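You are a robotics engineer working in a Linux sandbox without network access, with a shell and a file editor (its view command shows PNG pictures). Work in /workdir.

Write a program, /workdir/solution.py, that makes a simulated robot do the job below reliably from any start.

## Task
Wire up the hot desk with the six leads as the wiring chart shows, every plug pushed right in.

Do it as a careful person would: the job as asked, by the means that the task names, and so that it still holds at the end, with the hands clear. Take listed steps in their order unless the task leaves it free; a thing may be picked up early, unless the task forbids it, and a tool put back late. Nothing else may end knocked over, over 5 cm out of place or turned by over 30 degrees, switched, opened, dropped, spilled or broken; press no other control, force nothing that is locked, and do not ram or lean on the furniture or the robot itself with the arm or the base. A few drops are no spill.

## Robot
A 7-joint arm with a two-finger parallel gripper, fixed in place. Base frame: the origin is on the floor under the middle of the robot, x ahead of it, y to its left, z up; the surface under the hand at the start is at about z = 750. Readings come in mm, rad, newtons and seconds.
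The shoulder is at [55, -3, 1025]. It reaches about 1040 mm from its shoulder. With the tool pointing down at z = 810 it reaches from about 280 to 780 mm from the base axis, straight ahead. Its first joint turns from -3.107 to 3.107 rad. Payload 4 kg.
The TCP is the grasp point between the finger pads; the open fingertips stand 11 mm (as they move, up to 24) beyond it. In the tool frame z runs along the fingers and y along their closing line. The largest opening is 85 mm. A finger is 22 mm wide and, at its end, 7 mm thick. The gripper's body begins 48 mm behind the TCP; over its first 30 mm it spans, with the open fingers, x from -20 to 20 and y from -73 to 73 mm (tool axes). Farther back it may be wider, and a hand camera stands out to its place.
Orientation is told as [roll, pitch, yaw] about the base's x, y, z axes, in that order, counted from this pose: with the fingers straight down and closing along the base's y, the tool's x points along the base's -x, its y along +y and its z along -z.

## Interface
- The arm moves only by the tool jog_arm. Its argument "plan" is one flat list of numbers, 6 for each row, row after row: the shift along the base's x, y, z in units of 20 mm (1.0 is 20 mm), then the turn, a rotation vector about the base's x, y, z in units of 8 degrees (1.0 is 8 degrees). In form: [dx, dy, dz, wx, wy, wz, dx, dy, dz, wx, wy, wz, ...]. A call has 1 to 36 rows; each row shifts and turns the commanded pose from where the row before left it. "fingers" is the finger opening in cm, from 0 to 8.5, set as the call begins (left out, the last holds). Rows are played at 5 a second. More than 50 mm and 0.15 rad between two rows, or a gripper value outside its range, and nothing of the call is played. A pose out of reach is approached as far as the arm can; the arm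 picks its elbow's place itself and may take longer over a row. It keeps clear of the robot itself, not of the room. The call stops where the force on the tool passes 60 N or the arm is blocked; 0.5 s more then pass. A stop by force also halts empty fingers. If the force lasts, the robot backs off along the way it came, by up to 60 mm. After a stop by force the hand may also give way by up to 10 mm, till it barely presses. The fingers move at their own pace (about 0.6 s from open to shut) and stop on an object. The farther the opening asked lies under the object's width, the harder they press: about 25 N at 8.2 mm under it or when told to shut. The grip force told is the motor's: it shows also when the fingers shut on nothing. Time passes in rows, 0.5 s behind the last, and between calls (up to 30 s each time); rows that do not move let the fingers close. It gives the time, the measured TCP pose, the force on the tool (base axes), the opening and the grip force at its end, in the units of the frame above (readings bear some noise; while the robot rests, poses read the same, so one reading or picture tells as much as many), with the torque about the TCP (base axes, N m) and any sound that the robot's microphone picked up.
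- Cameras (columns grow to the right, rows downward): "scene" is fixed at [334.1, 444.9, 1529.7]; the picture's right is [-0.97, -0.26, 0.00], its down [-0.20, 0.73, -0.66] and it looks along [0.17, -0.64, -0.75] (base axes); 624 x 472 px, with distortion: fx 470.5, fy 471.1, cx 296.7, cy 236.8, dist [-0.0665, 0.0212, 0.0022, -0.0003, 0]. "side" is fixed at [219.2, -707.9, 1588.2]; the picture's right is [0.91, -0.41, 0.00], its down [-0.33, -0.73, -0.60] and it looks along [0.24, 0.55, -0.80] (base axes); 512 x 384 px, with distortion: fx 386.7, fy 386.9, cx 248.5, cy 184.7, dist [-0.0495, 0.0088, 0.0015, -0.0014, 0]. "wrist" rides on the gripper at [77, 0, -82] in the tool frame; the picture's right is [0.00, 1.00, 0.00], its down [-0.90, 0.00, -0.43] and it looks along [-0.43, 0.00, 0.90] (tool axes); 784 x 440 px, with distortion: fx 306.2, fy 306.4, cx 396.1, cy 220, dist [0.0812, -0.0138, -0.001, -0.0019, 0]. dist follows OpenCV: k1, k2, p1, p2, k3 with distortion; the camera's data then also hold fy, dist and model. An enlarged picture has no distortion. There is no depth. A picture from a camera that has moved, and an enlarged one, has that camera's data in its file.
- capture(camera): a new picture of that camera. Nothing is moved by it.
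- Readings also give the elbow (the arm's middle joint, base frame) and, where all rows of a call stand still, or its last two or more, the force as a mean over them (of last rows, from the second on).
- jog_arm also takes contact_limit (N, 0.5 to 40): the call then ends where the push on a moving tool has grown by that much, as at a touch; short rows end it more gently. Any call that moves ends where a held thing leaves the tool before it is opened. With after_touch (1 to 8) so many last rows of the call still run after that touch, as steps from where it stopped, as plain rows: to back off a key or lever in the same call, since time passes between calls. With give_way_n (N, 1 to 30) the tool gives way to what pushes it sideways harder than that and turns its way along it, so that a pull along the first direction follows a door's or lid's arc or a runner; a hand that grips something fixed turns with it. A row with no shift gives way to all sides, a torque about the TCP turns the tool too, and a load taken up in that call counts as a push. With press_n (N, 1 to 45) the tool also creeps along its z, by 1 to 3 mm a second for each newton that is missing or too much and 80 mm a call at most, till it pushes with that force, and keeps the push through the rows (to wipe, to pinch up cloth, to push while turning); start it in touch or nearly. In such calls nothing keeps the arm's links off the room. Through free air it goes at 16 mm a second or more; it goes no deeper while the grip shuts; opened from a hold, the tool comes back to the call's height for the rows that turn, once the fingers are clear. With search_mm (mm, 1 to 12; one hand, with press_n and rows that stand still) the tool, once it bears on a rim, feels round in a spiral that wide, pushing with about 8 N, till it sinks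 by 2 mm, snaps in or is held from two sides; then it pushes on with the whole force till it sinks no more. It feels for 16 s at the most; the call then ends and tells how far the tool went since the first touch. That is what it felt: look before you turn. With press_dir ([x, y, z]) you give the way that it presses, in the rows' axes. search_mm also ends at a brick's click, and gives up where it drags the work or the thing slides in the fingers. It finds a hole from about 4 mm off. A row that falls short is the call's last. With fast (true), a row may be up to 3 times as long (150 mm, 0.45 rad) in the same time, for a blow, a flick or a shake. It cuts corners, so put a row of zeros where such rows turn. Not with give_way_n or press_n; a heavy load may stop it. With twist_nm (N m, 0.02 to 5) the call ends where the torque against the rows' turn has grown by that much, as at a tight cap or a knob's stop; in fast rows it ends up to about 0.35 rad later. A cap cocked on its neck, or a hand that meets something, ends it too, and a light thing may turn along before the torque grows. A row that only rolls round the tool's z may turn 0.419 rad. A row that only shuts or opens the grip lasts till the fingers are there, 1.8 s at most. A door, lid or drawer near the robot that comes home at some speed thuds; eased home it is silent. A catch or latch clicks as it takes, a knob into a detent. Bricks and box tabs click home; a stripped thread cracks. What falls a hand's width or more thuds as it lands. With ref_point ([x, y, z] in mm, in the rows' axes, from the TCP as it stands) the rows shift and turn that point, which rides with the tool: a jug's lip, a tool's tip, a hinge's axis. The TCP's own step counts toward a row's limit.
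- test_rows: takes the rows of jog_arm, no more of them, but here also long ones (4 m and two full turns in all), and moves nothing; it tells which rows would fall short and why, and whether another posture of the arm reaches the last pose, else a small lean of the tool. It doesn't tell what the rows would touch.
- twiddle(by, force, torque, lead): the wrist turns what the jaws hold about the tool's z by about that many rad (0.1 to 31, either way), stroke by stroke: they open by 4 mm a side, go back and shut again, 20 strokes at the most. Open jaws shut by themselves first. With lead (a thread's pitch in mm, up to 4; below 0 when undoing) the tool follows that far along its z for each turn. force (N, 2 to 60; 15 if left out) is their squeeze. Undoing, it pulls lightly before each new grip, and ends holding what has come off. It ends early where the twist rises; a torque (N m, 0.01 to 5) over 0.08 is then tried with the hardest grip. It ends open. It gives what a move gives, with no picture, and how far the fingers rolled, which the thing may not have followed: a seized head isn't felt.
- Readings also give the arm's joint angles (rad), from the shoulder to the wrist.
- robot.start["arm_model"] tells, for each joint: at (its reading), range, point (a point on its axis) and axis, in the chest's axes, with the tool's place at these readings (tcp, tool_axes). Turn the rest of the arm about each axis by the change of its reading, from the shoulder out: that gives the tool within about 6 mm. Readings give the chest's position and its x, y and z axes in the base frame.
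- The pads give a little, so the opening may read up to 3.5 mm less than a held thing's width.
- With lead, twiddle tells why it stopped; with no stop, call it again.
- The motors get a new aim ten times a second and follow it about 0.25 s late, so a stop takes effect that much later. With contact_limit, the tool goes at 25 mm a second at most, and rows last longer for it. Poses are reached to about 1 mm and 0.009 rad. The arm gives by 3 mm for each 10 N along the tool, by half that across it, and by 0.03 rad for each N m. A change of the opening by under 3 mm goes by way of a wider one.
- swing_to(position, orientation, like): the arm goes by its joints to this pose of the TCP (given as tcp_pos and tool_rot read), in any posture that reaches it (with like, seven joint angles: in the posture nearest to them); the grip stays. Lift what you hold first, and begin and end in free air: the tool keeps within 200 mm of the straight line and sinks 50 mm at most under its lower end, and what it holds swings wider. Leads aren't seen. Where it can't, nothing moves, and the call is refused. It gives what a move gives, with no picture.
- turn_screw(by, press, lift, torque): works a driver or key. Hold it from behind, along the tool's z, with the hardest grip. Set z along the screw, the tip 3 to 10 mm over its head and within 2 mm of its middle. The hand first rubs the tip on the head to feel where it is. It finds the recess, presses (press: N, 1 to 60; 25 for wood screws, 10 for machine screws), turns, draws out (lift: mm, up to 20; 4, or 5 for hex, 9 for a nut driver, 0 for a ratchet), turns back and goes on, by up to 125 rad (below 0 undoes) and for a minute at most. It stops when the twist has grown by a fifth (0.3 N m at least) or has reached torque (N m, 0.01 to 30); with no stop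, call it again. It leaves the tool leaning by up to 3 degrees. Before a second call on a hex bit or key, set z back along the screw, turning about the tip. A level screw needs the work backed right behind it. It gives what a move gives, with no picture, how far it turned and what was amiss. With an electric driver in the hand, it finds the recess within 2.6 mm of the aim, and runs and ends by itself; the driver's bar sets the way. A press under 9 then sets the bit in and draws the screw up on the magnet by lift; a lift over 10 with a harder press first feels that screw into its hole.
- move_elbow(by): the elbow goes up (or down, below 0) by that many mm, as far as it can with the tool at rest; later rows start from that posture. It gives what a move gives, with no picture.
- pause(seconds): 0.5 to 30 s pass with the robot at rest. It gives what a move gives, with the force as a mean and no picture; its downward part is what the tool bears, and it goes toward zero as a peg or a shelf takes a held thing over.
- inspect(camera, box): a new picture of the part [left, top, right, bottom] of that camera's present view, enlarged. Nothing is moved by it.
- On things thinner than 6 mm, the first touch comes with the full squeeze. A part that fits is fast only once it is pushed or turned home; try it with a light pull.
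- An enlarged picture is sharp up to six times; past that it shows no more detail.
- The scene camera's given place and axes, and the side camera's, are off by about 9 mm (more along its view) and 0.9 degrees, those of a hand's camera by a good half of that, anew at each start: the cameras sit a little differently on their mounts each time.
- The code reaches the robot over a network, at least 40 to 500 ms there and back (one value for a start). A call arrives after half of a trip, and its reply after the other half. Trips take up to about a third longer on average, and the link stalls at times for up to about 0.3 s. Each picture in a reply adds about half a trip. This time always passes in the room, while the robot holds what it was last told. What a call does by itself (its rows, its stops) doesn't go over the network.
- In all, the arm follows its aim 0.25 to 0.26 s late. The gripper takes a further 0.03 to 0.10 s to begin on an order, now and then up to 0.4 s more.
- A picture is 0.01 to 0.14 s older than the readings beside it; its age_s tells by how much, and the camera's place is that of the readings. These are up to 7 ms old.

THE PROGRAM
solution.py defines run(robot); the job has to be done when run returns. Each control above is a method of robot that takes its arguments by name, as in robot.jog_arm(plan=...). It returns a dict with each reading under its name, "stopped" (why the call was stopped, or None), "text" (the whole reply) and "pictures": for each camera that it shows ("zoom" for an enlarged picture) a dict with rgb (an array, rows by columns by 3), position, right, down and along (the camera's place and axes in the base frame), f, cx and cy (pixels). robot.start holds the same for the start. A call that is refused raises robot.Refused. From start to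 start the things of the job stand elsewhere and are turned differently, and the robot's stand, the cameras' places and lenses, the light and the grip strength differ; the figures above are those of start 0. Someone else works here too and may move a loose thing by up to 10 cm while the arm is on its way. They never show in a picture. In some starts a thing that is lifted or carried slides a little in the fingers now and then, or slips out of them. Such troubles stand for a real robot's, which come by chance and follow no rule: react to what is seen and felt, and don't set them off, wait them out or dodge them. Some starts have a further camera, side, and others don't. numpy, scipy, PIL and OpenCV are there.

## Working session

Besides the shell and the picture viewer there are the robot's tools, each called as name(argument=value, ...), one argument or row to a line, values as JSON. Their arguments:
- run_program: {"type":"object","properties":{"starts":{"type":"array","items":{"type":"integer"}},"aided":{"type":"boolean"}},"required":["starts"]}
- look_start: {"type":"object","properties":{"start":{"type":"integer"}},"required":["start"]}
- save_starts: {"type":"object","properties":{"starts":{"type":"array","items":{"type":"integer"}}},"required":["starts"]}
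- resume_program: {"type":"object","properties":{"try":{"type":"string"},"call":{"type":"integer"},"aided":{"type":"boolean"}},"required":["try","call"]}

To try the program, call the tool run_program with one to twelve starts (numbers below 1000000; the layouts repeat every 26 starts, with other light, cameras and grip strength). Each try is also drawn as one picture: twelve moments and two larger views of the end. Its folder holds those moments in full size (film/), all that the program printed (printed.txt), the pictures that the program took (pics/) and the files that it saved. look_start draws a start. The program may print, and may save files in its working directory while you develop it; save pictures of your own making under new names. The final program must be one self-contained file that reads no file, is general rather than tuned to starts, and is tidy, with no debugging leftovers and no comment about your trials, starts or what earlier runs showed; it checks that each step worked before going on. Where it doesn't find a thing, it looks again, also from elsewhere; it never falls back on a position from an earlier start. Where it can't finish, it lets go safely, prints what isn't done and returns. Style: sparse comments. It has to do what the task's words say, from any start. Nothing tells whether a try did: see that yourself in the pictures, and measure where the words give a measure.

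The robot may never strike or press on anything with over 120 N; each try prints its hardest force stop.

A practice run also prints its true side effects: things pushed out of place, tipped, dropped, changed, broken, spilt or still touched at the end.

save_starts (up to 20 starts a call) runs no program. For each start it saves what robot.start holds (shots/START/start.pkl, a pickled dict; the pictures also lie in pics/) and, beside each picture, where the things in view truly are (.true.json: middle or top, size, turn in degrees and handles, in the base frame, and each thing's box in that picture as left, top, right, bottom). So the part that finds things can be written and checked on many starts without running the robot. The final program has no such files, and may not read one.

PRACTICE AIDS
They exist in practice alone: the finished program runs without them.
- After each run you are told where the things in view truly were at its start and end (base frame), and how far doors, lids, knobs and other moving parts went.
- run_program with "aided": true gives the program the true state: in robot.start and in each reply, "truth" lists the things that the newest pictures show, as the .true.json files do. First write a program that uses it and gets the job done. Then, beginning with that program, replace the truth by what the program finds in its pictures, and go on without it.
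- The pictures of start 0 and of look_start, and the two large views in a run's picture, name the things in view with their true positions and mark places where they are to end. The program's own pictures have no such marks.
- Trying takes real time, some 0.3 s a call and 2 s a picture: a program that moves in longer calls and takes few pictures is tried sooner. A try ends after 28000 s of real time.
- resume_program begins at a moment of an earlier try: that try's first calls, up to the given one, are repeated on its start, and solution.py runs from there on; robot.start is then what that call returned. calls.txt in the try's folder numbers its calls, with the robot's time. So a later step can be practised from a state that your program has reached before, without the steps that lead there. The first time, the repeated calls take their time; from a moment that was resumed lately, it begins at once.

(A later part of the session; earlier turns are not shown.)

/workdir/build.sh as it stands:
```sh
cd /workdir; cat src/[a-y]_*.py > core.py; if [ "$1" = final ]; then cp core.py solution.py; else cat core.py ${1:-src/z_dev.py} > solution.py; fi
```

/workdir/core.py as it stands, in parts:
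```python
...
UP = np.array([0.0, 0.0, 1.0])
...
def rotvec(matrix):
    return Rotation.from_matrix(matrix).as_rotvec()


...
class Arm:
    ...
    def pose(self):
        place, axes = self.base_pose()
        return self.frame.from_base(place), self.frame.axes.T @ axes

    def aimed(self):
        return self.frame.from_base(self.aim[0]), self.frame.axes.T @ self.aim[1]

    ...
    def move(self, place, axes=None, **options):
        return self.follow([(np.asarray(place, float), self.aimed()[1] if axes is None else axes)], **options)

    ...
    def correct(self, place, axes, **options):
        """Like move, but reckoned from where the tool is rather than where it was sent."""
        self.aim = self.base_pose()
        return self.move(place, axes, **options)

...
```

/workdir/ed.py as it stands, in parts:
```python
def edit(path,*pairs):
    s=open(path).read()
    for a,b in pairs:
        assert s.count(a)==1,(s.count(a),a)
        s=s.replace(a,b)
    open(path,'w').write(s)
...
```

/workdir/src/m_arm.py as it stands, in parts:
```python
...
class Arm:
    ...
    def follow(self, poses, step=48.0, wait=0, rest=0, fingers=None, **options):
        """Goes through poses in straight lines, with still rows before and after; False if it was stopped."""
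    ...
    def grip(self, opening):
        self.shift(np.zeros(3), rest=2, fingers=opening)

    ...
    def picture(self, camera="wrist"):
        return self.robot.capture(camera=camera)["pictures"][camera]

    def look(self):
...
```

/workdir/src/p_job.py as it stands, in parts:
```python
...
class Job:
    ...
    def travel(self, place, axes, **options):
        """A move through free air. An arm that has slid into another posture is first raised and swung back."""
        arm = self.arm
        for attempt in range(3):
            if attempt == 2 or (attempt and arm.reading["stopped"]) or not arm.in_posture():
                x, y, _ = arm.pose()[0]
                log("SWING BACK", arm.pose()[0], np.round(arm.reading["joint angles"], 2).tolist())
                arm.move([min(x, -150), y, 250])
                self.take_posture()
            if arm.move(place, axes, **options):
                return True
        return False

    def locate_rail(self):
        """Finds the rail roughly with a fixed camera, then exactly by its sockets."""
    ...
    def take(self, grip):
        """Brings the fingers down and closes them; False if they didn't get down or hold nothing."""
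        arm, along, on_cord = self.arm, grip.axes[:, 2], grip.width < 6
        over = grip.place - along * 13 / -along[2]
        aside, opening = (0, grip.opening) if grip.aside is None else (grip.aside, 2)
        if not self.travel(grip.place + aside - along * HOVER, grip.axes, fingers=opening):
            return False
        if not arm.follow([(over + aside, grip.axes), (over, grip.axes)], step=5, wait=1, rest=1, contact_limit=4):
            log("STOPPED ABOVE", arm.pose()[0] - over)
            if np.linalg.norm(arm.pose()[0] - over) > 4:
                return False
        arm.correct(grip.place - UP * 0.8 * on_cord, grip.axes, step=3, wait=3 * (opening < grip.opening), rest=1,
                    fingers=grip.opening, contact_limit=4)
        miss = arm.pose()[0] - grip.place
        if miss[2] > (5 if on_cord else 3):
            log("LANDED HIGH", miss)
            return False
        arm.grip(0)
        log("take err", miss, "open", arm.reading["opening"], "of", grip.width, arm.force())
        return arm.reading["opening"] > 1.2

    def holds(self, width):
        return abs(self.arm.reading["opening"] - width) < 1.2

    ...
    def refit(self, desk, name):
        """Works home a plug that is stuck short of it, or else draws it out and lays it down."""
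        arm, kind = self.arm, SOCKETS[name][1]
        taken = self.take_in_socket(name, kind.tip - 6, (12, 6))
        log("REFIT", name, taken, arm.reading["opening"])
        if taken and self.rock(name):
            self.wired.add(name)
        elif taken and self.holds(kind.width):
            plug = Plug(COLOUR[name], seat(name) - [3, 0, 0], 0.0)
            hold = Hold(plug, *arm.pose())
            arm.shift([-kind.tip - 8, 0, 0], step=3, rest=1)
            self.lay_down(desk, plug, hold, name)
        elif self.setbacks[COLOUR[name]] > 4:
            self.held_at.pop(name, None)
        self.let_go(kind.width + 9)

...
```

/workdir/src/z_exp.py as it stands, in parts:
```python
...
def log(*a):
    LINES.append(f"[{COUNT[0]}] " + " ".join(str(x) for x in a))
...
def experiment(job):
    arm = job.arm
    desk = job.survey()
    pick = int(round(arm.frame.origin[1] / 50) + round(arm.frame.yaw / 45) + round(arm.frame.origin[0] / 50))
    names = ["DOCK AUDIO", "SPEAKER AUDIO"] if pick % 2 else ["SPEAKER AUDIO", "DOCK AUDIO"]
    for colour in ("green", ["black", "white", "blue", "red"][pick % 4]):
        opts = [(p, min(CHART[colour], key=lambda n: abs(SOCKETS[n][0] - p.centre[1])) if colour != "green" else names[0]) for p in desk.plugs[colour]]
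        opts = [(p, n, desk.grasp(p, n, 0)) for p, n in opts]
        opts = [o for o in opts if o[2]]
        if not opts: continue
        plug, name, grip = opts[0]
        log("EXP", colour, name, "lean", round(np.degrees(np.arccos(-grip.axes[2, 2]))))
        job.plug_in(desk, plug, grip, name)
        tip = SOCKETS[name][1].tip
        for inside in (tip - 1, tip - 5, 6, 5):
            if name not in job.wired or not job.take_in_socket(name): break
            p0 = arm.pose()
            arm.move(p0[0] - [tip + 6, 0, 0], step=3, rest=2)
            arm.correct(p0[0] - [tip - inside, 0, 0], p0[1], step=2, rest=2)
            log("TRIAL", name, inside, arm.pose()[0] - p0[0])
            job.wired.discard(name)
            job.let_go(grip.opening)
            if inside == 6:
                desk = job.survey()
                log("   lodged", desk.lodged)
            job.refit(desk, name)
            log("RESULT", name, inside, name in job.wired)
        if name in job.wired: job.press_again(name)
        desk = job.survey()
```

```bash
cd /workdir && cat ed.py && python3 - <<'E'
from ed import *
edit('src/p_job.py', ("""            if arm.move(place, axes, **options):
                return True
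        return False

    def locate_rail""", """            if np.linalg.norm(arm.aimed()[0] - arm.pose()[0]) > 2.5: log("AIM OFF", arm.aimed()[0] - arm.pose()[0], np.degrees(rotvec(arm.aimed()[1] @ arm.pose()[1].T)))
            if arm.correct(place, axes, **options):
                return True
        return False

    def locate_rail"""))
edit('src/z_exp.py', ("for inside in (tip - 1, tip - 5, 6, 5):", "for inside in (tip - 5, 6, 5, 4):"))
E
bash build.sh src/z_exp.py
```

```text
def edit(path,*pairs):
    s=open(path).read()
    for a,b in pairs:
        assert s.count(a)==1,(s.count(a),a)
        s=s.replace(a,b)
    open(path,'w').write(s)
def between(path,a,b,new):
    s=open(path).read(); i=s.index(a); j=s.index(b,i) if b else len(s)
    open(path,'w').write(s[:i]+new+s[j:])
```

run_program(
  starts=[14,2,23,3,5,7,0,17],
)

```text
start 14: the program ran to its end; ended at 249 s after 123 calls; force stops 0; side effects: none; picture: runs/025_start14/film.png
truly, at the start (base frame, mm): black lead middle [404.0, 138.0, 752.0]; black plug middle [531.0, 139.0, 756.0], turned -105.0 degrees; black plug middle [517.0, 76.0, 756.0], turned -105.0 degrees; blue lead middle [435.0, -106.0, 755.0]; blue plug middle [530.0, -17.0, 756.0], turned -61.0 degrees; blue plug middle [560.0, -73.0, 756.0], turned -61.0 degrees; yellow lead middle [290.0, 219.0, 752.0]; yellow plug middle [419.0, 224.0, 756.0], turned -103.0 degrees; yellow plug middle [406.0, 160.0, 757.0], turned -102.0 degrees; white lead middle [366.0, -515.0, 752.0]; white plug middle [451.0, -419.0, 755.0], turned -56.0 degrees; white plug middle [487.0, -472.0, 755.0], turned -56.0 degrees; green lead middle [389.0, -106.0, 753.0]; green plug middle [515.0, -139.0, 756.0], turned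 -115.0 degrees; green plug middle [487.0, -190.0, 755.0], turned -113.0 degrees; red lead middle [340.0, -232.0, 753.0]
truly, at the end (base frame, mm): black lead middle [404.0, 138.0, 752.0]; black plug middle [531.0, 139.0, 756.0], turned -105.0 degrees; black plug middle [517.0, 76.0, 756.0], turned -105.0 degrees; blue lead middle [439.0, -113.0, 755.0]; blue plug middle [529.0, -18.0, 756.0], turned -59.0 degrees; blue plug middle [560.0, -73.0, 756.0], turned -57.0 degrees; yellow lead middle [290.0, 219.0, 752.0]; yellow plug middle [419.0, 224.0, 756.0], turned -103.0 degrees; yellow plug middle [406.0, 160.0, 757.0], turned -102.0 degrees; white lead middle [417.0, -321.0, 753.0]; white plug middle [471.0, -390.0, 755.0], turned -155.0 degrees; white plug middle [560.0, -302.0, 755.0], turned -78.0 degrees; green lead middle [434.0, -131.0, 753.0]; green plug middle [582.0, -189.0, 755.0], turned -107.0 degrees; green plug middle [493.0, -193.0, 755.0], turned -105.0 degrees; red lead middle [342.0, -229.0, 753.0]
[123] wired 0 pulls 0 setbacks 0 out 1 real 514 {'swing_to': 12.3, 'jog_arm': 395.1, 'capture': 74.9} t None

start 2: the program ran to its end; ended at 310 s after 136 calls; force stops 0; side effects: none; picture: runs/025_start2/film.png
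truly, at the start (base frame, mm): black lead middle [180.0, 461.0, 752.0]; black plug middle [245.0, 577.0, 756.0], turned -71.0 degrees; black plug middle [266.0, 517.0, 756.0], turned -71.0 degrees; blue lead middle [268.0, 339.0, 753.0]; blue plug middle [340.0, 447.0, 756.0], turned -48.0 degrees; blue plug middle [383.0, 399.0, 756.0], turned -48.0 degrees; yellow lead middle [96.0, 422.0, 753.0]; yellow plug middle [99.0, 552.0, 756.0], turned -16.0 degrees; yellow plug middle [161.0, 535.0, 756.0], turned -16.0 degrees; white lead middle [571.0, -15.0, 752.0]; white plug middle [615.0, 106.0, 755.0], turned -34.0 degrees; white plug middle [667.0, 69.0, 755.0], turned -34.0 degrees; green lead middle [419.0, 222.0, 752.0]; green plug middle [419.0, 353.0, 755.0], turned -14.0 degrees; green plug middle [481.0, 337.0, 755.0], turned -14.0 degrees; red lead middle [477.0, 112.0, 753.0]
truly, at the end (base frame, mm): black lead middle [180.0, 461.0, 752.0]; black plug middle [245.0, 577.0, 756.0], turned -71.0 degrees; black plug middle [266.0, 517.0, 756.0], turned -71.0 degrees; blue lead middle [268.0, 339.0, 753.0]; blue plug middle [340.0, 447.0, 756.0], turned -48.0 degrees; blue plug middle [383.0, 399.0, 756.0], turned -48.0 degrees; yellow lead middle [96.0, 422.0, 753.0]; yellow plug middle [99.0, 552.0, 756.0], turned -16.0 degrees; yellow plug middle [161.0, 535.0, 756.0], turned -16.0 degrees; white lead middle [571.0, -15.0, 752.0]; white plug middle [615.0, 106.0, 755.0], turned -34.0 degrees; white plug middle [667.0, 69.0, 755.0], turned -34.0 degrees; green lead middle [463.0, 255.0, 761.0]; green plug middle [544.0, 368.0, 792.0], turned -45.0 degrees; green plug middle [490.0, 348.0, 755.0], turned 7.0 degrees; red lead middle [471.0, 179.0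, 754.0]
[136] wired 1 pulls 0 setbacks 0 out 1 real 655 {'swing_to': 19.7, 'jog_arm': 532.6, 'capture': 72.8} t None

start 23: the program ran to its end; ended at 261 s after 123 calls; force stops 0; side effects: none; picture: runs/025_start23/film.png
truly, at the start (base frame, mm): black lead middle [269.0, 426.0, 752.0]; black plug middle [368.0, 508.0, 756.0], turned -65.0 degrees; black plug middle [395.0, 450.0, 756.0], turned -65.0 degrees; blue lead middle [376.0, 152.0, 753.0]; blue plug middle [434.0, 268.0, 756.0], turned -41.0 degrees; blue plug middle [483.0, 226.0, 756.0], turned -41.0 degrees; yellow lead middle [146.0, 561.0, 753.0]; yellow plug middle [229.0, 660.0, 756.0], turned -54.0 degrees; yellow plug middle [267.0, 608.0, 756.0], turned -54.0 degrees; white lead middle [620.0, 74.0, 752.0]; white plug middle [720.0, 154.0, 755.0], turned -66.0 degrees; white plug middle [746.0, 96.0, 755.0], turned -66.0 degrees; green lead middle [492.0, 203.0, 754.0]; green plug middle [464.0, 335.0, 755.0], turned -13.0 degrees; green plug middle [526.0, 320.0, 755.0], turned -13.0 degrees; red lead middle [538.0, 148.0, 753.0]
truly, at the end (base frame, mm): black lead middle [299.0, 412.0, 752.0]; black plug middle [369.0, 509.0, 756.0], turned -61.0 degrees; black plug middle [410.0, 484.0, 756.0], turned -45.0 degrees; blue lead middle [376.0, 152.0, 753.0]; blue plug middle [434.0, 268.0, 756.0], turned -41.0 degrees; blue plug middle [483.0, 226.0, 756.0], turned -41.0 degrees; yellow lead middle [146.0, 561.0, 753.0]; yellow plug middle [229.0, 660.0, 756.0], turned -54.0 degrees; yellow plug middle [267.0, 608.0, 756.0], turned -54.0 degrees; white lead middle [620.0, 74.0, 752.0]; white plug middle [720.0, 154.0, 755.0], turned -66.0 degrees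; white plug middle [746.0, 96.0, 755.0], turned -66.0 degrees; green lead middle [545.0, 168.0, 764.0]; green plug middle [462.0, 333.0, 755.0], turned -10.0 degrees; green plug middle [723.0, 189.0, 792.0], turned -45.0 degrees; red lead middle [538.0, 148.0, 753.0]
[123] wired 1 pulls 0 setbacks 0 out 1 real 539 {'swing_to': 11.5, 'jog_arm': 431.8, 'capture': 68.2} t None

start 3: the program ran to its end; ended at 386 s after 162 calls; force stops 0; side effects: none; picture: runs/025_start3/film.png
truly, at the start (base frame, mm): black lead middle [333.0, 15.0, 752.0]; black plug middle [458.0, -14.0, 756.0], turned -117.0 degrees; black plug middle [429.0, -71.0, 756.0], turned -117.0 degrees; blue lead middle [378.0, -195.0, 753.0]; blue plug middle [501.0, -153.0, 756.0], turned -86.0 degrees; blue plug middle [506.0, -217.0, 756.0], turned -86.0 degrees; yellow lead middle [430.0, 89.0, 753.0]; yellow plug middle [560.0, 96.0, 756.0], turned -101.0 degrees; yellow plug middle [547.0, 33.0, 756.0], turned -101.0 degrees; white lead middle [422.0, -645.0, 752.0]; white plug middle [504.0, -546.0, 755.0], turned -54.0 degrees; white plug middle [541.0, -597.0, 755.0], turned -54.0 degrees; green lead middle [353.0, -303.0, 752.0]; green plug middle [476.0, -258.0, 755.0], turned -84.0 degrees; green plug middle [482.0, -322.0, 755.0], turned -84.0 degrees; red lead middle [360.0, -439.0, 753.0]
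truly, at the end (base frame, mm): black lead middle [341.0, 19.0, 752.0]; black plug middle [458.0, -14.0, 756.0], turned -117.0 degrees; black plug middle [456.0, -35.0, 756.0], turned -105.0 degrees; blue lead middle [454.0, -69.0, 754.0]; blue plug middle [549.0, -142.0, 756.0], turned -137.0 degrees; blue plug middle [578.0, -61.0, 757.0], turned -80.0 degrees; yellow lead middle [430.0, 89.0, 753.0]; yellow plug middle [560.0, 96.0, 756.0], turned -101.0 degrees; yellow plug middle [547.0, 33.0, 756.0], turned -101.0 degrees; white lead middle [422.0, -645.0, 752.0]; white plug middle [504.0, -546.0, 755.0], turned -54.0 degrees; white plug middle [541.0, -597.0, 755.0], turned -54.0 degrees; green lead middle [438.0, -436.0, 754.0]; green plug middle [482.0, -261.0, 755.0], turned -26.0 degrees; green plug middle [579.0, -539.0, 755.0], turned -110.0 degrees; red lead middle [360.0, -439.0, 753.0]
[162] wired 0 pulls 0 setbacks 0 out 2 real 708 {'swing_to': 23.3, 'jog_arm': 565.9, 'capture': 83.1} t None

start 5: the program ran to its end; ended at 299 s after 137 calls; force stops 0; side effects: none; picture: runs/025_start5/film.png
truly, at the start (base frame, mm): black lead middle [379.0, -219.0, 752.0]; black plug middle [505.0, -244.0, 756.0], turned -116.0 degrees; black plug middle [478.0, -302.0, 756.0], turned -116.0 degrees; blue lead middle [264.0, -354.0, 754.0]; blue plug middle [359.0, -409.0, 756.0], turned -113.0 degrees; blue plug middle [334.0, -469.0, 756.0], turned -113.0 degrees; yellow lead middle [497.0, -139.0, 753.0]; yellow plug middle [620.0, -179.0, 756.0], turned -123.0 degrees; yellow plug middle [586.0, -233.0, 756.0], turned -123.0 degrees; white lead middle [-117.0, -599.0, 752.0]; white plug middle [11.0, -609.0, 755.0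], turned -109.0 degrees; white plug middle [-10.0, -669.0, 755.0], turned -109.0 degrees; green lead middle [178.0, -311.0, 752.0]; green plug middle [274.0, -398.0, 755.0], turned -148.0 degrees; green plug middle [225.0, -434.0, 755.0], turned -145.0 degrees; red lead middle [12.0, -422.0, 753.0]
truly, at the end (base frame, mm): black lead middle [361.0, -229.0, 753.0]; black plug middle [506.0, -245.0, 756.0], turned -107.0 degrees; black plug middle [416.0, -349.0, 756.0], turned -135.0 degrees; blue lead middle [264.0, -355.0, 753.0]; blue plug middle [359.0, -409.0, 756.0], turned -113.0 degrees; blue plug middle [334.0, -469.0, 756.0], turned -113.0 degrees; yellow lead middle [497.0, -139.0, 753.0]; yellow plug middle [620.0, -179.0, 756.0], turned -123.0 degrees; yellow plug middle [586.0, -233.0, 756.0], turned -123.0 degrees; white lead middle [-117.0, -599.0, 752.0]; white plug middle [11.0, -609.0, 755.0], turned -109.0 degrees; white plug middle [-10.0, -669.0, 755.0], turned -109.0 degrees; green lead middle [112.0, -514.0, 764.0]; green plug middle [262.0, -413.0, 755.0], turned -77.0 degrees; green plug middle [154.0, -688.0, 792.0], turned -135.0 degrees; red lead middle [12.0, -422.0, 753.0]
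[137] wired 1 pulls 0 setbacks 0 out 1 real 654 {'swing_to': 17.4, 'jog_arm': 533.3, 'capture': 76.8} t None

start 7: the program ran to its end; ended at 404 s after 180 calls; force stops 0; side effects: none; picture: runs/025_start7/film.png
truly, at the start (base frame, mm): black lead middle [413.0, -9.0, 752.0]; black plug middle [519.0, 64.0, 756.0], turned -70.0 degrees; black plug middle [541.0, 4.0, 756.0], turned -70.0 degrees; blue lead middle [354.0, -136.0, 754.0]; blue plug middle [453.0, -44.0, 756.0], turned -58.0 degrees; blue plug middle [475.0, -107.0, 756.0], turned -59.0 degrees; yellow lead middle [427.0, 231.0, 753.0]; yellow plug middle [557.0, 241.0, 756.0], turned -100.0 degrees; yellow plug middle [546.0, 178.0, 756.0], turned -100.0 degrees; white lead middle [398.0, -515.0, 752.0]; white plug middle [513.0, -458.0, 755.0], turned -78.0 degrees; white plug middle [527.0, -520.0, 755.0], turned -78.0 degrees; green lead middle [453.0, -300.0, 755.0]; green plug middle [554.0, -221.0, 755.0], turned -66.0 degrees; green plug middle [580.0, -279.0, 755.0], turned -66.0 degrees; red lead middle [298.0, -207.0, 754.0]
truly, at the end (base frame, mm): black lead middle [448.0, -13.0, 762.0]; black plug middle [524.0, 70.0, 756.0], turned -71.0 degrees; black plug middle [592.0, -1.0, 791.0], turned -91.0 degrees; blue lead middle [354.0, -136.0, 754.0]; blue plug middle [452.0, -44.0, 756.0], turned -58.0 degrees; blue plug middle [475.0, -107.0, 756.0], turned -59.0 degrees; yellow lead middle [427.0, 231.0, 753.0]; yellow plug middle [557.0, 241.0, 756.0], turned -100.0 degrees; yellow plug middle [546.0, 178.0, 756.0], turned -100.0 degrees; white lead middle [398.0, -515.0, 752.0]; white plug middle [513.0, -458.0, 755.0], turned -78.0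 degrees; white plug middle [527.0, -520.0, 755.0], turned -78.0 degrees; green lead middle [478.0, -369.0, 753.0]; green plug middle [582.0, -427.0, 755.0], turned -119.0 degrees; green plug middle [572.0, -286.0, 755.0], turned -50.0 degrees; red lead middle [298.0, -207.0, 754.0]
[180] wired 1 pulls 0 setbacks 0 out 2 real 803 {'swing_to': 33.5, 'jog_arm': 652.9, 'capture': 81.3} t None

start 0: the program ran to its end; ended at 270 s after 126 calls; force stops 0; side effects: none; picture: runs/025_start0/film.png
truly, at the start (base frame, mm): black lead middle [368.0, 60.0, 752.0]; black plug middle [490.0, 22.0, 756.0], turned -122.0 degrees; black plug middle [457.0, -32.0, 756.0], turned -122.0 degrees; blue lead middle [424.0, -58.0, 753.0]; blue plug middle [552.0, -88.0, 756.0], turned -120.0 degrees; blue plug middle [520.0, -144.0, 756.0], turned -120.0 degrees; yellow lead middle [426.0, 177.0, 753.0]; yellow plug middle [551.0, 145.0, 756.0], turned -119.0 degrees; yellow plug middle [521.0, 89.0, 756.0], turned -119.0 degrees; white lead middle [344.0, -503.0, 752.0]; white plug middle [470.0, -477.0, 755.0], turned -93.0 degrees; white plug middle [466.0, -541.0, 755.0], turned -93.0 degrees; green lead middle [402.0, -219.0, 752.0]; green plug middle [533.0, -222.0, 755.0], turned -105.0 degrees; green plug middle [516.0, -284.0, 755.0], turned -105.0 degrees; red lead middle [393.0, -359.0, 753.0]
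truly, at the end (base frame, mm): black lead middle [461.0, 42.0, 753.0]; black plug middle [587.0, -47.0, 781.0], turned -98.0 degrees; black plug middle [457.0, -33.0, 756.0], turned -123.0 degrees; blue lead middle [424.0, -58.0, 753.0]; blue plug middle [552.0, -88.0, 756.0], turned -120.0 degrees; blue plug middle [520.0, -144.0, 756.0], turned -120.0 degrees; yellow lead middle [426.0, 178.0, 753.0]; yellow plug middle [551.0, 145.0, 756.0], turned -119.0 degrees; yellow plug middle [521.0, 89.0, 756.0], turned -121.0 degrees; white lead middle [344.0, -503.0, 752.0]; white plug middle [470.0, -477.0, 755.0], turned -93.0 degrees; white plug middle [466.0, -541.0, 755.0], turned -93.0 degrees; green lead middle [449.0, -410.0, 777.0]; green plug middle [595.0, -478.0, 792.0], turned -89.0 degrees; green plug middle [527.0, -296.0, 755.0], turned 117.0 degrees; red lead middle [393.0, -359.0, 753.0]
[126] wired 1 pulls 0 setbacks 0 out 1 real 572 {'swing_to': 20.2, 'jog_arm': 456.2, 'capture': 73.1} t None

start 17: the program ran to its end; ended at 359 s after 178 calls; force stops 0; side effects: none; picture: runs/025_start17/film.png
truly, at the start (base frame, mm): black lead middle [295.0, -117.0, 752.0]; black plug middle [390.0, -203.0, 756.0], turned -146.0 degrees; black plug middle [337.0, -238.0, 756.0], turned -146.0 degrees; blue lead middle [215.0, -272.0, 753.0]; blue plug middle [339.0, -309.0, 756.0], turned -121.0 degrees; blue plug middle [306.0, -364.0, 756.0], turned -121.0 degrees; yellow lead middle [358.0, -154.0, 754.0]; yellow plug middle [467.0, -224.0, 756.0], turned -137.0 degrees; yellow plug middle [420.0, -268.0, 756.0], turned -137.0 degrees; white lead middle [-149.0, -544.0, 752.0]; white plug middle [-25.0, -579.0,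 755.0], turned -120.0 degrees; white plug middle [-57.0, -634.0, 755.0], turned -120.0 degrees; green lead middle [130.0, -400.0, 752.0]; green plug middle [261.0, -404.0, 755.0], turned -106.0 degrees; green plug middle [243.0, -466.0, 755.0], turned -106.0 degrees; red lead middle [76.0, -473.0, 754.0]
truly, at the end (base frame, mm): black lead middle [295.0, -117.0, 752.0]; black plug middle [390.0, -203.0, 756.0], turned -146.0 degrees; black plug middle [337.0, -238.0, 756.0], turned -146.0 degrees; blue lead middle [215.0, -272.0, 753.0]; blue plug middle [339.0, -309.0, 756.0], turned -121.0 degrees; blue plug middle [306.0, -364.0, 756.0], turned -121.0 degrees; yellow lead middle [358.0, -154.0, 754.0]; yellow plug middle [467.0, -224.0, 756.0], turned -137.0 degrees; yellow plug middle [420.0, -268.0, 756.0], turned -137.0 degrees; white lead middle [-149.0, -544.0, 752.0]; white plug middle [-25.0, -579.0, 755.0], turned -120.0 degrees; white plug middle [-57.0, -634.0, 755.0], turned -120.0 degrees; green lead middle [154.0, -407.0, 760.0]; green plug middle [268.0, -405.0, 755.0], turned -118.0 degrees; green plug middle [262.0, -509.0, 792.0], turned -135.0 degrees; red lead middle [106.0, -465.0, 761.0]
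[178] wired 2 pulls 0 setbacks 0 out 2 real 706 {'swing_to': 12.0, 'jog_arm': 585.6, 'capture': 76.9} t None
```

```bash
cd /workdir; for d in runs/025_start*; do echo == $d; grep -E "EXP|TRIAL|REFIT|rock|RESULT|AIM OFF|lodged|LOOSE|LODGED" $d/log.txt | cut -c1-110; done | head -330
```

```text
== runs/025_start0
[17] AIM OFF [0.6 0.3 2.4] [-0.1 -0.  -0.1]
[21] EXP green SPEAKER AUDIO lean 20
[21] AIM OFF [ 1.5 -1.9 -2.1] [-0.1 -0.1  0.3]
[35] TRIAL SPEAKER AUDIO 9 [-7.4 -0.4 -1.6]
[39] REFIT SPEAKER AUDIO True 9.6
[40]    rock 0 [ 7.2 -0.2  0.2] [-10.7   7.1   5.2] 9.6 'snap'
[41] RESULT SPEAKER AUDIO 9 True
[41] AIM OFF [-7.5  2.   1.5] [0.2 0.4 0.4]
[46] TRIAL SPEAKER AUDIO 6 [-10.   -0.2   1.2]
[51] AIM OFF [-2.7  0.3  1.5] [ 0.1  0.1 -0. ]
[53] AIM OFF [ 1.5 -3.2  0.8] [ 0.1  0.1 -0. ]
[55] CAME OUT set() LODGED ['SPEAKER AUDIO']
[55]    lodged ['SPEAKER AUDIO']
[58] REFIT SPEAKER AUDIO True 9.7
[59]    rock 0 [ 5.1 -0.2  0.7] [-11.7   5.6   3.5] 9.7 ''
[60]    rock -4 [ 5.1 -0.2  0.1] [-15.5   6.9   5.5] 9.7 'snap'
[61] RESULT SPEAKER AUDIO 6 True
[61] AIM OFF [-8.9 -0.4  0.3] [ 0.4  0.6 -0. ]
[66] TRIAL SPEAKER AUDIO 5 [-9.5  0.5 -1.1]
[70] REFIT SPEAKER AUDIO True 10.1
[71]    rock 0 [ 4.7 -0.3  0.6] [-12.2   6.    4.2] 10.1 ''
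[72]    rock -4 [ 5.  -0.2  0.2] [-15.5   7.7   6. ] 10.1 'snap'
[73] RESULT SPEAKER AUDIO 5 True
[73] AIM OFF [-8.8 -1.2  0.4] [0.2 0.5 0.3]
[78] TRIAL SPEAKER AUDIO 4 [-9.9  0.5 -0.3]
[82] REFIT SPEAKER AUDIO True 10.0
[83]    rock 0 [ 4.4 -0.5  0.3] [-12.1   8.7   4.4] 10.0 ''
[84]    rock -4 [5.7 0.  0.4] [-12.5   8.9   5. ] 10.0 'snap'
[85] RESULT SPEAKER AUDIO 4 True
[85] AIM OFF [-6.6  1.  -0.4] [0.4 0.7 0.5]
[96] AIM OFF [ 2.4  1.4 -0.8] [ 0.2  0.1 -0.1]
[98] EXP black OUTLET POWER lean 15
[98] AIM OFF [ 1.4 -2.3  2.5] [-0.1 -0.  -0. ]
[113] TRIAL OUTLET POWER 5 [-6.9  0.3  0. ]
[117] REFIT OUTLET POWER False 10.4
[118] RESULT OUTLET POWER 5 False
[120] AIM OFF [-1.3  0.2 -3.1] [ 0.1 -0.   0.4]
[122] AIM OFF [2.  1.2 3.4] [-0.4 -0.1 -0.2]
== runs/025_start14
[19] AIM OFF [ 2.3  1.4 -1.3] [-0.1 -0.2  0.2]
[21] EXP green DOCK AUDIO lean 15
[33] TRIAL DOCK AUDIO 9 [-6.6  0.5  0.3]
[37] REFIT DOCK AUDIO True 9.8
[38]    rock 0 [ 6.1 -0.1  0.3] [-12.2   1.3   4.9] 9.8 'snap'
[39] RESULT DOCK AUDIO 9 True
[39] AIM OFF [-5.9  1.   0.5] [0.  0.7 0.1]
[44] TRIAL DOCK AUDIO 6 [-8.3 -0.2 -1. ]
[53] CAME OUT set() LODGED ['DOCK AUDIO']
[53]    lodged ['DOCK AUDIO']
[56] REFIT DOCK AUDIO True 10.2
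[57]    rock 0 [ 5.  -0.1  0. ] [-11.4   2.1   7. ] 10.2 ''
[58]    rock -4 [ 5.2  0.  -1. ] [-11.8   2.6   5.5] 10.2 'snap'
[59] RESULT DOCK AUDIO 6 True
[59] AIM OFF [-4.8 -0.1 -0.7] [0.4 0.3 0. ]
[64] TRIAL DOCK AUDIO 5 [-12.   -0.1  -0.3]
[68] REFIT DOCK AUDIO False 0.0
[69] RESULT DOCK AUDIO 5 False
[75] AIM OFF [0.3 2.4 1.3] [0.  0.1 0.2]
[77] EXP white READER USB lean 20
[90] TRIAL READER USB 4 [-6.8 -0.2  0. ]
[94] REFIT READER USB True 16.4
[95]    rock 0 [ 3.9 -0.1 -0.7] [-12.    4.2   4.2] 16.2 ''
[96]    rock -4 [ 4.   0.1 -0.2] [-13.4   3.7   3.4] 16.2 'snap'
[97] RESULT READER USB 4 True
[97] AIM OFF [-8.8  0.9  0.4] [0.4 0.5 0.1]
[102] TRIAL READER USB 6 [-8.  -1.5 -1.4]
[111]    lodged []
[111] AIM OFF [-1.  -1.6  1.7] [-0.2  0.1 -0.2]
[114] REFIT READER USB False 0.1
[115] RESULT READER USB 6 False
[117] AIM OFF [ 2.3 -2.2  0.5] [-0.1  0.   0.1]
[121] AIM OFF [-0.7  2.6 -3.3] [ 0.1 -0.3 -0. ]
== runs/025_start17
[3] AIM OFF [-0.5  2.8 -1.2] [-0.6 -0.1 -0. ]
[19] AIM OFF [-2.2  1.2 -1.3] [-0.2 -0.  -0.2]
[21] EXP green DOCK AUDIO lean 15
[34] TRIAL DOCK AUDIO 9 [-6.1  0.1  0.2]
[38] REFIT DOCK AUDIO True 9.7
[39]    rock 0 [6.2 0.  0.1] [-10.3   0.4  -0.2] 9.7 'snap'
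[40] RESULT DOCK AUDIO 9 True
[40] AIM OFF [-8.3 -1.1  0.1] [ 0.2  1.  -0. ]
[45] TRIAL DOCK AUDIO 6 [-9.5  0.3 -0.2]
[48] AIM OFF [0.9 0.5 2.5] [-0.1 -0.5 -0.2]
[52] AIM OFF [-1.5  3.1 -0.5] [-0.1 -0.  -0. ]
[54] CAME OUT set() LODGED ['DOCK AUDIO']
[54]    lodged ['DOCK AUDIO']
[57] REFIT DOCK AUDIO True 9.8
[58]    rock 0 [ 4.9 -0.3  0.5] [-11.8   1.3   6.3] 9.8 ''
[59]    rock -4 [4.8 0.4 0.1] [-15.7   2.4   8.8] 9.8 'snap'
[60] RESULT DOCK AUDIO 6 True
[60] AIM OFF [-9.5 -0.7  2.2] [ 0.   0.3 -0. ]
[65] TRIAL DOCK AUDIO 5 [-9.9  0.1  0. ]
[69] REFIT DOCK AUDIO True 10.0
[70]    rock 0 [4.5 0.2 0.7] [-12.3   1.6   3.8] 10.0 ''
[71]    rock -4 [ 5.5 -0.1  0.4] [-12.    0.4   3.4] 10.0 'snap'
[72] RESULT DOCK AUDIO 5 True
[72] AIM OFF [-6.9 -0.6  1.8] [-0.3  0.4 -0.1]
[77] TRIAL DOCK AUDIO 4 [-9.8 -0.4  0.1]
[81] REFIT DOCK AUDIO True 9.8
[82]    rock 0 [ 5.2 -0.1  0.7] [-11.3   3.2   6.6] 9.8 ''
[83]    rock -4 [5.9 0.2 0.3] [-11.    3.6   7.2] 9.8 'snap'
[84] RESULT DOCK AUDIO 4 True
[84] AIM OFF [-5.7  1.1  1.8] [ 0.1  0.2 -0. ]
[93] AIM OFF [0.3 2.6 0.8] [ 0.   0.  -0.1]
[95] AIM OFF [-1.7 -2.7 -1.3] [ 0.   0.  -0.1]
[97] EXP red DOCK VIDEO lean 15
[111] TRIAL DOCK VIDEO 4 [-6.2 -0.3  0.1]
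[115] REFIT DOCK VIDEO True 20.3
[116]    rock 0 [ 2.9 -0.6  0.5] [-13.4   2.9   6.1] 20.3 ''
[117]    rock -4 [ 0.9 -0.1 -0.3] [-17.1   1.7   7.4] 20.3 ''
[118]    rock -8 [3.  0.1 0.6] [-16.5   3.1   9.1] 20.3 'snap'
[119] RESULT DOCK VIDEO 4 True
[119] AIM OFF [-7.6  0.6  2. ] [ 0.1  0.7 -0.1]
[124] TRIAL DOCK VIDEO 6 [-5.7 -0.  -0.3]
[133] CAME OUT set() LODGED ['DOCK VIDEO']
[133]    lodged ['DOCK VIDEO']
[136] REFIT DOCK VIDEO True 20.3
[137]    rock 0 [2.4 0.3 0.8] [-13.9   0.6   4. ] 20.3 ''
[138]    rock -4 [ 2.1 -0.1  0.2] [-14.7   2.1   4.6] 20.3 ''
[139]    rock -8 [ 2.  -0.2  0.4] [-18.    2.2   8.2] 20.3 'snap'
[140] RESULT DOCK VIDEO 6 True
[140] AIM OFF [-9.2 -0.2  0.7] [0.3 0.9 0. ]
[145] TRIAL DOCK VIDEO 5 [-6.2 -0.6 -0.2]
[149] REFIT DOCK VIDEO True 20.3
[150]    rock 0 [ 3.6 -0.5  0.6] [-13.7   1.5   5.2] 20.3 ''
[151]    rock -4 [3.2 0.1 0.5] [-14.4   1.4   5.2] 20.3 'snap'
[152] RESULT DOCK VIDEO 5 True
[152] AIM OFF [-8.3 -0.2  1.7] [ 0.1  0.3 -0.1]
[157] TRIAL DOCK VIDEO 4 [-6.3  0.2 -0.2]
[161] REFIT DOCK VIDEO True 20.5
[162]    rock 0 [ 3.3 -0.1  0.5] [-14.3   1.4   4.3] 20.5 ''
[163]    rock -4 [1.7 0.1 0.2] [-17.6   0.1   5.5] 20.5 ''
[164]    rock -8 [1.8 0.  0.2] [-16.7   1.6   6.3] 20.5 'snap'
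[165] RESULT DOCK VIDEO 4 True
[165] AIM OFF [-7.7  0.3  2.3] [ 0.2  0.7 -0. ]
== runs/025_start2
[7] AIM OFF [ 3.1 -1.8 -0.2] [-0.1  0.4 -0.2]
[15] AIM OFF [ 0.9 -3.5  1.6] [0.2 0.2 0.2]
[17] AIM OFF [ 0.3  3.4 -0.3] [-0.1 -0.1 -0.3]
[21] EXP green DOCK AUDIO lean 15
[21] AIM OFF [-1.6 -3.4  0.4] [ 0.3 -0.   0.1]
[33] TRIAL DOCK AUDIO 9 [-6.6 -0.1  0. ]
[37] REFIT DOCK AUDIO True 9.6
[38]    rock 0 [6.5 0.3 0.1] [-10.5  -1.1   2.4] 9.6 'snap'
[39] RESULT DOCK AUDIO 9 True
[39] AIM OFF [-6.6 -1.5 -0.4] [ 0.1  0.2 -0.1]
[44] TRIAL DOCK AUDIO 6 [-7.8 -0.   0.1]
[47] AIM OFF [ 0.5 -1.   2.9] [-0.2  0.3  0. ]
[53] CAME OUT set() LODGED ['DOCK AUDIO']
[53]    lodged ['DOCK AUDIO']
[56] REFIT DOCK AUDIO True 9.7
[57]    rock 0 [6.  0.2 0.7] [-11.9  -0.3   6.8] 9.4 ''
[58]    rock -4 [ 2.  -0.1 -0. ] [-17.6  -0.2  10.1] 9.4 'snap'
[59] RESULT DOCK AUDIO 6 True
[59] AIM OFF [-8.5 -0.   2.9] [0.  0.1 0. ]
[64] TRIAL DOCK AUDIO 5 [-10.3  -0.3  -0.2]
[68] REFIT DOCK AUDIO True 9.5
[69]    rock 0 [ 6.2 -0.1  0.4] [-11.4  -0.5   2.6] 9.5 ''
[70]    rock -4 [5.2 0.1 0.3] [-11.8  -1.5   2.5] 9.5 'snap'
[71] RESULT DOCK AUDIO 5 True
[71] AIM OFF [-4.2 -0.5  0.2] [-0.   0.1 -0.4]
[76] TRIAL DOCK AUDIO 4 [-10.9  -0.1   0. ]
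[80] REFIT DOCK AUDIO True 9.8
[81]    rock 0 [ 3.8 -0.1  1. ] [-13.1   0.9   5.9] 9.8 ''
[82]    rock -4 [ 1.3  0.  -0.3] [-17.7   1.    8.3] 9.8 ''
[83]    rock -8 [5.6 0.  0.4] [-10.7  -0.1   5.2] 9.8 'snap'
[84] RESULT DOCK AUDIO 4 True
[84] AIM OFF [-3.7  0.2  0.8] [0.1 0.8 0. ]
[91] AIM OFF [-1.7  2.6  0. ] [ 0.1 -0.   0.2]
[97] EXP red DOCK VIDEO lean 15
[97] AIM OFF [ 1.4  0.4 -2.3] [ 0.1 -0.   0.1]
[111] TRIAL DOCK VIDEO 4 [-6.6 -0.   0.2]
[115] REFIT DOCK VIDEO True 20.5
[116]    rock 0 [ 2.3 -0.1  0.1] [-14.2  -0.7   4.3] 20.5 ''
[117]    rock -4 [ 1.4 -0.3 -0.4] [-16.9   1.6   6.4] 20.5 ''
[118]    rock -8 [2.2 0.1 0.2] [-14.2  -0.9   4.7] 20.5 ''
[119]    rock -12 [ 1.2 -0.2  0.6] [-17.4  -0.1   6. ] 20.5 ''
[120]    rock -16 [0.7 0.1 0.3] [-18.3  -0.2   7.6] 20.5 ''
[121]    rock -20 [ 0.2  0.  -0.2] [-17.7   1.4   7. ] 20.5 ''
[122]    rock -6 [-1.2 -0.1 -0.6] [-20.6  -0.6   7.4] 20.5 ''
[123]    rock 4 [-0.7 -0.1 -0.4] [-19.4  -0.5   7.1] 20.5 ''
[128] RESULT DOCK VIDEO 4 False
[134] AIM OFF [ 1.3 -2.5 -0.9] [-0.3 -0.  -0.1]
== runs/025_start23
[21] EXP green SPEAKER AUDIO lean 20
[33] TRIAL SPEAKER AUDIO 9 [-6.3 -0.4  0.2]
[37] REFIT SPEAKER AUDIO True 9.7
[38]    rock 0 [ 6.4 -0.5  0.3] [-11.2   2.7   4. ] 9.7 'snap'
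[39] RESULT SPEAKER AUDIO 9 True
[39] AIM OFF [-8.2 -1.1  0.8] [0.2 0.7 0. ]
[44] TRIAL SPEAKER AUDIO 6 [-9.7  0.2  0. ]
[53] CAME OUT set() LODGED ['SPEAKER AUDIO']
[53]    lodged ['SPEAKER AUDIO']
[56] REFIT SPEAKER AUDIO True 10.0
[57]    rock 0 [ 7.6 -0.2  0.6] [-11.2   4.    3.2] 10.0 ''
[58]    rock -4 [2.4 0.  0.4] [-17.2   4.9   4.7] 10.0 'snap'
[59] RESULT SPEAKER AUDIO 6 True
[59] AIM OFF [-8.2 -0.1  0.5] [-0.1  0.6  0. ]
[64] TRIAL SPEAKER AUDIO 5 [-9.6 -0.   0.2]
[68] REFIT SPEAKER AUDIO True 10.0
[69]    rock 0 [ 5.9 -0.4  0.5] [-12.    4.3   2.9] 10.0 ''
[70]    rock -4 [3.9 0.3 0.1] [-18.5   6.2   5.9] 10.0 'snap'
[71] RESULT SPEAKER AUDIO 5 True
[71] AIM OFF [-9.4  0.5 -0.2] [0.5 0.2 0.1]
[76] TRIAL SPEAKER AUDIO 4 [-10.8   0.2   0.4]
[80] REFIT SPEAKER AUDIO True 9.6
[81]    rock 0 [5.7 0.1 0.6] [-12.3   4.9   5. ] 9.6 ''
[82]    rock -4 [ 1.8 -0.1  0.1] [-16.8   5.9   6.2] 9.6 ''
[83]    rock -8 [ 4.  -0.1  0.4] [-16.7   6.1   6.5] 9.6 'snap'
[84] RESULT SPEAKER AUDIO 4 True
[84] AIM OFF [-9.3 -0.5  0.6] [ 0.4  0.3 -0.1]
[97] EXP black OUTLET POWER lean 15
[110] TRIAL OUTLET POWER 5 [-8.3 -0.5  0.2]
[114] REFIT OUTLET POWER False 0.0
[115] RESULT OUTLET POWER 5 False
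== runs/025_start3
[3] AIM OFF [1.1 0.5 3.5] [ 0.3 -0.1 -0.3]
[5] AIM OFF [-2.1 -1.2 -2.3] [ 0.2 -0.1  0.3]
[7] AIM OFF [0.9 2.7 0.4] [-0.  -0.2  0. ]
[9] AIM OFF [ 0.9 -1.6 -2. ] [ 0.1  0.2 -0. ]
[17] AIM OFF [ 1.9 -3.9 -0.2] [ 0.  -0.3 -0.1]
[21] EXP green SPEAKER AUDIO lean 20
[21] AIM OFF [-2.7  1.1  0.5] [ 0.2  0.3 -0. ]
[34] TRIAL SPEAKER AUDIO 9 [-7.4 -0.3 -0.8]
[38] REFIT SPEAKER AUDIO True 9.5
[39]    rock 0 [ 7.5 -0.7  0.6] [-11.2   6.9   4.6] 9.5 'snap'
[40] RESULT SPEAKER AUDIO 9 True
[40] AIM OFF [-6.6 -0.3  0.8] [-0.1  0.3  0.5]
[45] TRIAL SPEAKER AUDIO 6 [-9.2 -0.5 -1.3]
[46] AIM OFF [ 0.7  3.5 -0.1] [ 0.1 -0.1  0. ]
[50] AIM OFF [ 1.7 -1.9  0.8] [ 0.1  0.1 -0. ]
[52] AIM OFF [0.4 0.4 2.7] [-0.2  0.1  0.1]
[54] CAME OUT set() LODGED ['SPEAKER AUDIO']
[54]    lodged ['SPEAKER AUDIO']
[57] REFIT SPEAKER AUDIO True 10.1
[58]    rock 0 [ 4.9 -0.2  0.5] [-11.9   3.5   4.7] 10.1 ''
[59]    rock -4 [5.  0.4 0.1] [-14.7   5.1   7. ] 10.1 'snap'
[60] RESULT SPEAKER AUDIO 6 True
[60] AIM OFF [-10.8  -2.8  -0.1] [0.4 0.7 0.1]
[65] TRIAL SPEAKER AUDIO 5 [-9.9  0.2  0.2]
[66] AIM OFF [ 2.7  0.5 -0.7] [0.  0.2 0.3]
[69] REFIT SPEAKER AUDIO True 9.7
[70]    rock 0 [ 5.  -0.1  0.7] [-12.4   6.6   2.2] 9.7 ''
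[71]    rock -4 [5.  0.  0.1] [-12.4   7.7   3.9] 9.7 'snap'
[72] RESULT SPEAKER AUDIO 5 True
[72] AIM OFF [-8.9  0.6  1. ] [0.4 0.6 0.5]
[77] TRIAL SPEAKER AUDIO 4 [-13.7  -0.7  -0.4]
[78] AIM OFF [ 3.1  0.1 -0.7] [ 0.  -0.1  0.1]
[81] REFIT SPEAKER AUDIO False 0.0
[82] RESULT SPEAKER AUDIO 4 False
[82] AIM OFF [ 0.8  2.6 -0.2] [ 0.2 -0.3  0.1]
[84] AIM OFF [-2.  -2.8  0.5] [-0.4  0.1 -0.3]
[86] AIM OFF [-0.5 -1.7 -2.7] [ 0.3 -0.   0.3]
[88] AIM OFF [-0.6  3.5  1.5] [-0.1 -0.  -0.2]
[90] EXP blue OUTLET DATA lean 15
[104] TRIAL OUTLET DATA 8 [-6.4  0.4  0.3]
[108] REFIT OUTLET DATA True 14.4
[109]    rock 0 [7.1 0.2 0.1] [-10.4   0.1   2. ] 14.4 'snap'
[110] RESULT OUTLET DATA 8 True
[117] TRIAL OUTLET DATA 6 [-7.5 -0.  -0.3]
[120] AIM OFF [1.4 2.2 1.8] [0.1 0.3 0.2]
[122] AIM OFF [ 2.   0.7 -1.6] [-0.1 -0.2 -0.1]
[126] CAME OUT set() LODGED ['OUTLET DATA']
[126]    lodged ['OUTLET DATA']
[126] AIM OFF [-4.9 -4.  -2.2] [0.1 0.1 0.1]
[129] REFIT OUTLET DATA True 14.9
[130]    rock 0 [6.7 0.1 0.4] [-11.    0.5   2.8] 14.9 'snap'
[131] RESULT OUTLET DATA 6 True
[131] AIM OFF [-7.8  1.9 -1. ] [-0.2  0.5  0. ]
[136] TRIAL OUTLET DATA 5 [-9.5 -0.3 -0.1]
[137] AIM OFF [1.9 0.3 2.3] [-0.1  0.  -0.1]
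[140] REFIT OUTLET DATA True 14.4
[141]    rock 0 [4.9 0.1 0.7] [-12.2   0.7   6.5] 14.4 ''
[142]    rock -4 [ 1.9  0.  -0. ] [-16.3   0.3   9.3] 14.4 ''
[143]    rock -8 [ 4.5  0.  -0. ] [-11.8   0.3   6.1] 14.4 'snap'
[144] RESULT OUTLET DATA 5 True
[144] AIM OFF [-6.7 -0.8  0.3] [ 0.2  0.6 -0. ]
[149] TRIAL OUTLET DATA 4 [-10.1  -0.2   0.3]
[150] AIM OFF [ 0.2  2.7 -1.3] [-0.3  0.2 -0. ]
[153] REFIT OUTLET DATA False 0.0
[154] RESULT OUTLET DATA 4 False
[160] AIM OFF [ 3.3 -0.  -0.9] [-0.1 -0.1 -0. ]
== runs/025_start5
[21] EXP green SPEAKER AUDIO lean 20
[30] AIM OFF [ 2.6 -0.4 -1.9] [0.1 0.3 0. ]
[35] TRIAL SPEAKER AUDIO 9 [-7.8 -0.2 -1.2]
[39] REFIT SPEAKER AUDIO True 10.1
[40]    rock 0 [ 5.7 -0.1  0.7] [-11.5   3.9   1.2] 10.1 ''
[41]    rock -4 [ 4.  -0.2  0. ] [-17.7   6.7   2.8] 10.1 'snap'
[42] RESULT SPEAKER AUDIO 9 True
[42] AIM OFF [-11.6  -0.9   1. ] [ 0.2  0.7 -0.1]
[47] TRIAL SPEAKER AUDIO 6 [-10.1  -0.1  -0.1]
[50] AIM OFF [ 0.5 -0.   2.5] [-0.  -0.1  0.2]
[52] AIM OFF [-0.9  0.3 -2.4] [-0.2 -0.3 -0.2]
[54] AIM OFF [ 1.6 -1.9  2.1] [ 0.1  0.  -0.3]
[56] CAME OUT set() LODGED ['SPEAKER AUDIO']
[56]    lodged ['SPEAKER AUDIO']
[56] AIM OFF [ 2.4  2.9 -0.7] [-0.1  0.2 -0. ]
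[59] REFIT SPEAKER AUDIO True 10.0
[60]    rock 0 [ 7.3 -0.4  0. ] [-10.3   3.6   2.9] 10.0 ''
[61]    rock -4 [ 5.  -0.1  0.3] [-14.6   4.1   3.9] 10.0 'snap'
[62] RESULT SPEAKER AUDIO 6 True
[62] AIM OFF [-8.8  0.   0.2] [0.2 0.6 0.1]
[67] TRIAL SPEAKER AUDIO 5 [-9.8 -0.1 -1.4]
[71] REFIT SPEAKER AUDIO True 9.4
[72]    rock 0 [ 5.4 -0.4  0.7] [-12.1   5.8   3. ] 9.4 ''
[73]    rock -4 [5.1 0.1 0.2] [-13.9   5.2   4.7] 10.0 'snap'
[74] RESULT SPEAKER AUDIO 5 True
[74] AIM OFF [-7.4 -1.6  1.1] [0.2 0.6 0. ]
[79] TRIAL SPEAKER AUDIO 4 [-11.    0.7  -0.7]
[83] REFIT SPEAKER AUDIO True 9.9
[84]    rock 0 [ 4.7 -0.3  0.3] [-13.1   3.    4.1] 9.9 ''
[85]    rock -4 [1.5 0.4 0.2] [-16.1   2.6   5.7] 9.9 ''
[86]    rock -8 [ 4.8 -0.2  0.2] [-16.3   4.2   5.4] 9.9 'snap'
[87] RESULT SPEAKER AUDIO 4 True
[87] AIM OFF [-8.7 -1.2  1.3] [ 0.2  0.6 -0.2]
[94] AIM OFF [ 1.8 -0.1 -1.8] [0.3 0.1 0.3]
[98] AIM OFF [0.7 2.4 2. ] [ 0.  -0.2 -0.2]
[100] EXP black OUTLET POWER lean 15
[100] AIM OFF [-0.2 -3.7  0. ] [ 0.1 -0.3 -0.2]
[113] TRIAL OUTLET POWER 5 [-7.7 -0.1 -0.6]
[117] REFIT OUTLET POWER True 11.6
[118]    rock 0 [ 5.5  0.3 -1.3] [-11.   -0.2   3.6] 11.6 ''
[119]    rock -4 [ 2. -0. -2.] [-16.9  -0.2   0.3] 11.6 ''
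[120]    rock -8 [ 1.1  0.1 -0.8] [-17.6  -1.3  -1.2] 11.6 ''
[121]    rock -12 [ 0.3 -0.  -0.5] [-17.2  -0.3  -1.5] 11.6 ''
[122]    rock -16 [ 0.2 -0.1 -0.4] [-17.4  -0.7  -3.2] 11.6 ''
[123]    rock -20 [0.8 0.2 0.3] [-16.5   0.3  -3. ] 11.6 ''
[124]    rock -6 [-0.  -0.2  0.3] [-20.4  -0.6   0.4] 11.6 ''
```

```bash
cd /workdir && python3 - <<'E'
from ed import *
edit('src/p_job.py', ("""            if np.linalg.norm(arm.aimed()[0] - arm.pose()[0]) > 2.5: log("AIM OFF", arm.aimed()[0] - arm.pose()[0], np.degrees(rotvec(arm.aimed()[1] @ arm.pose()[1].T)))
""", ""),
("""        elif taken and self.holds(kind.width):
""", """        elif 2 < arm.reading["opening"] < kind.width + 2:
"""),
("""        if not arm.follow([(over + aside, grip.axes), (over, grip.axes)], step=5, wait=1, rest=1, contact_limit=4):
""", """        hov = arm.pose()[0] - arm.aimed()[0]
        if not arm.follow([(over + aside, grip.axes), (over, grip.axes)], step=5, wait=1, rest=1, contact_limit=4):
"""),
("""        arm.correct(grip.place - UP * 0.8 * on_cord""", """        log("   hover err", hov, "over err", arm.pose()[0] - over)
        arm.correct(grip.place - UP * 0.8 * on_cord"""))
edit('src/m_arm.py', ("""        return self.robot.capture(camera=camera)["pictures"][camera]
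""", """        r = self.robot.capture(camera=camera)
        log("   settle", np.array(r["tcp_pos"]) - self.reading["tcp_pos"], np.array(r["tcp_pos"]) - self.aim[0])
        return r["pictures"][camera]
"""))
E
bash build.sh; cat lg.sh
```

```text
grep -vE "order|take err.*|survey|changed by as much|\] press|posture" $1/log.txt | sed -E "s/np.float64//g; s/array//g; s/ +/ /g; s/\[-?[0-9.]+, -?[0-9.]+, -?[0-9.]+, .*\]$//; s/'(merit|move|back|goal|yaw)'://g; s/ slack 0//; s/opening/op/; s/ \(0, 0\) at//" | cut -c1-${2:-200}
```

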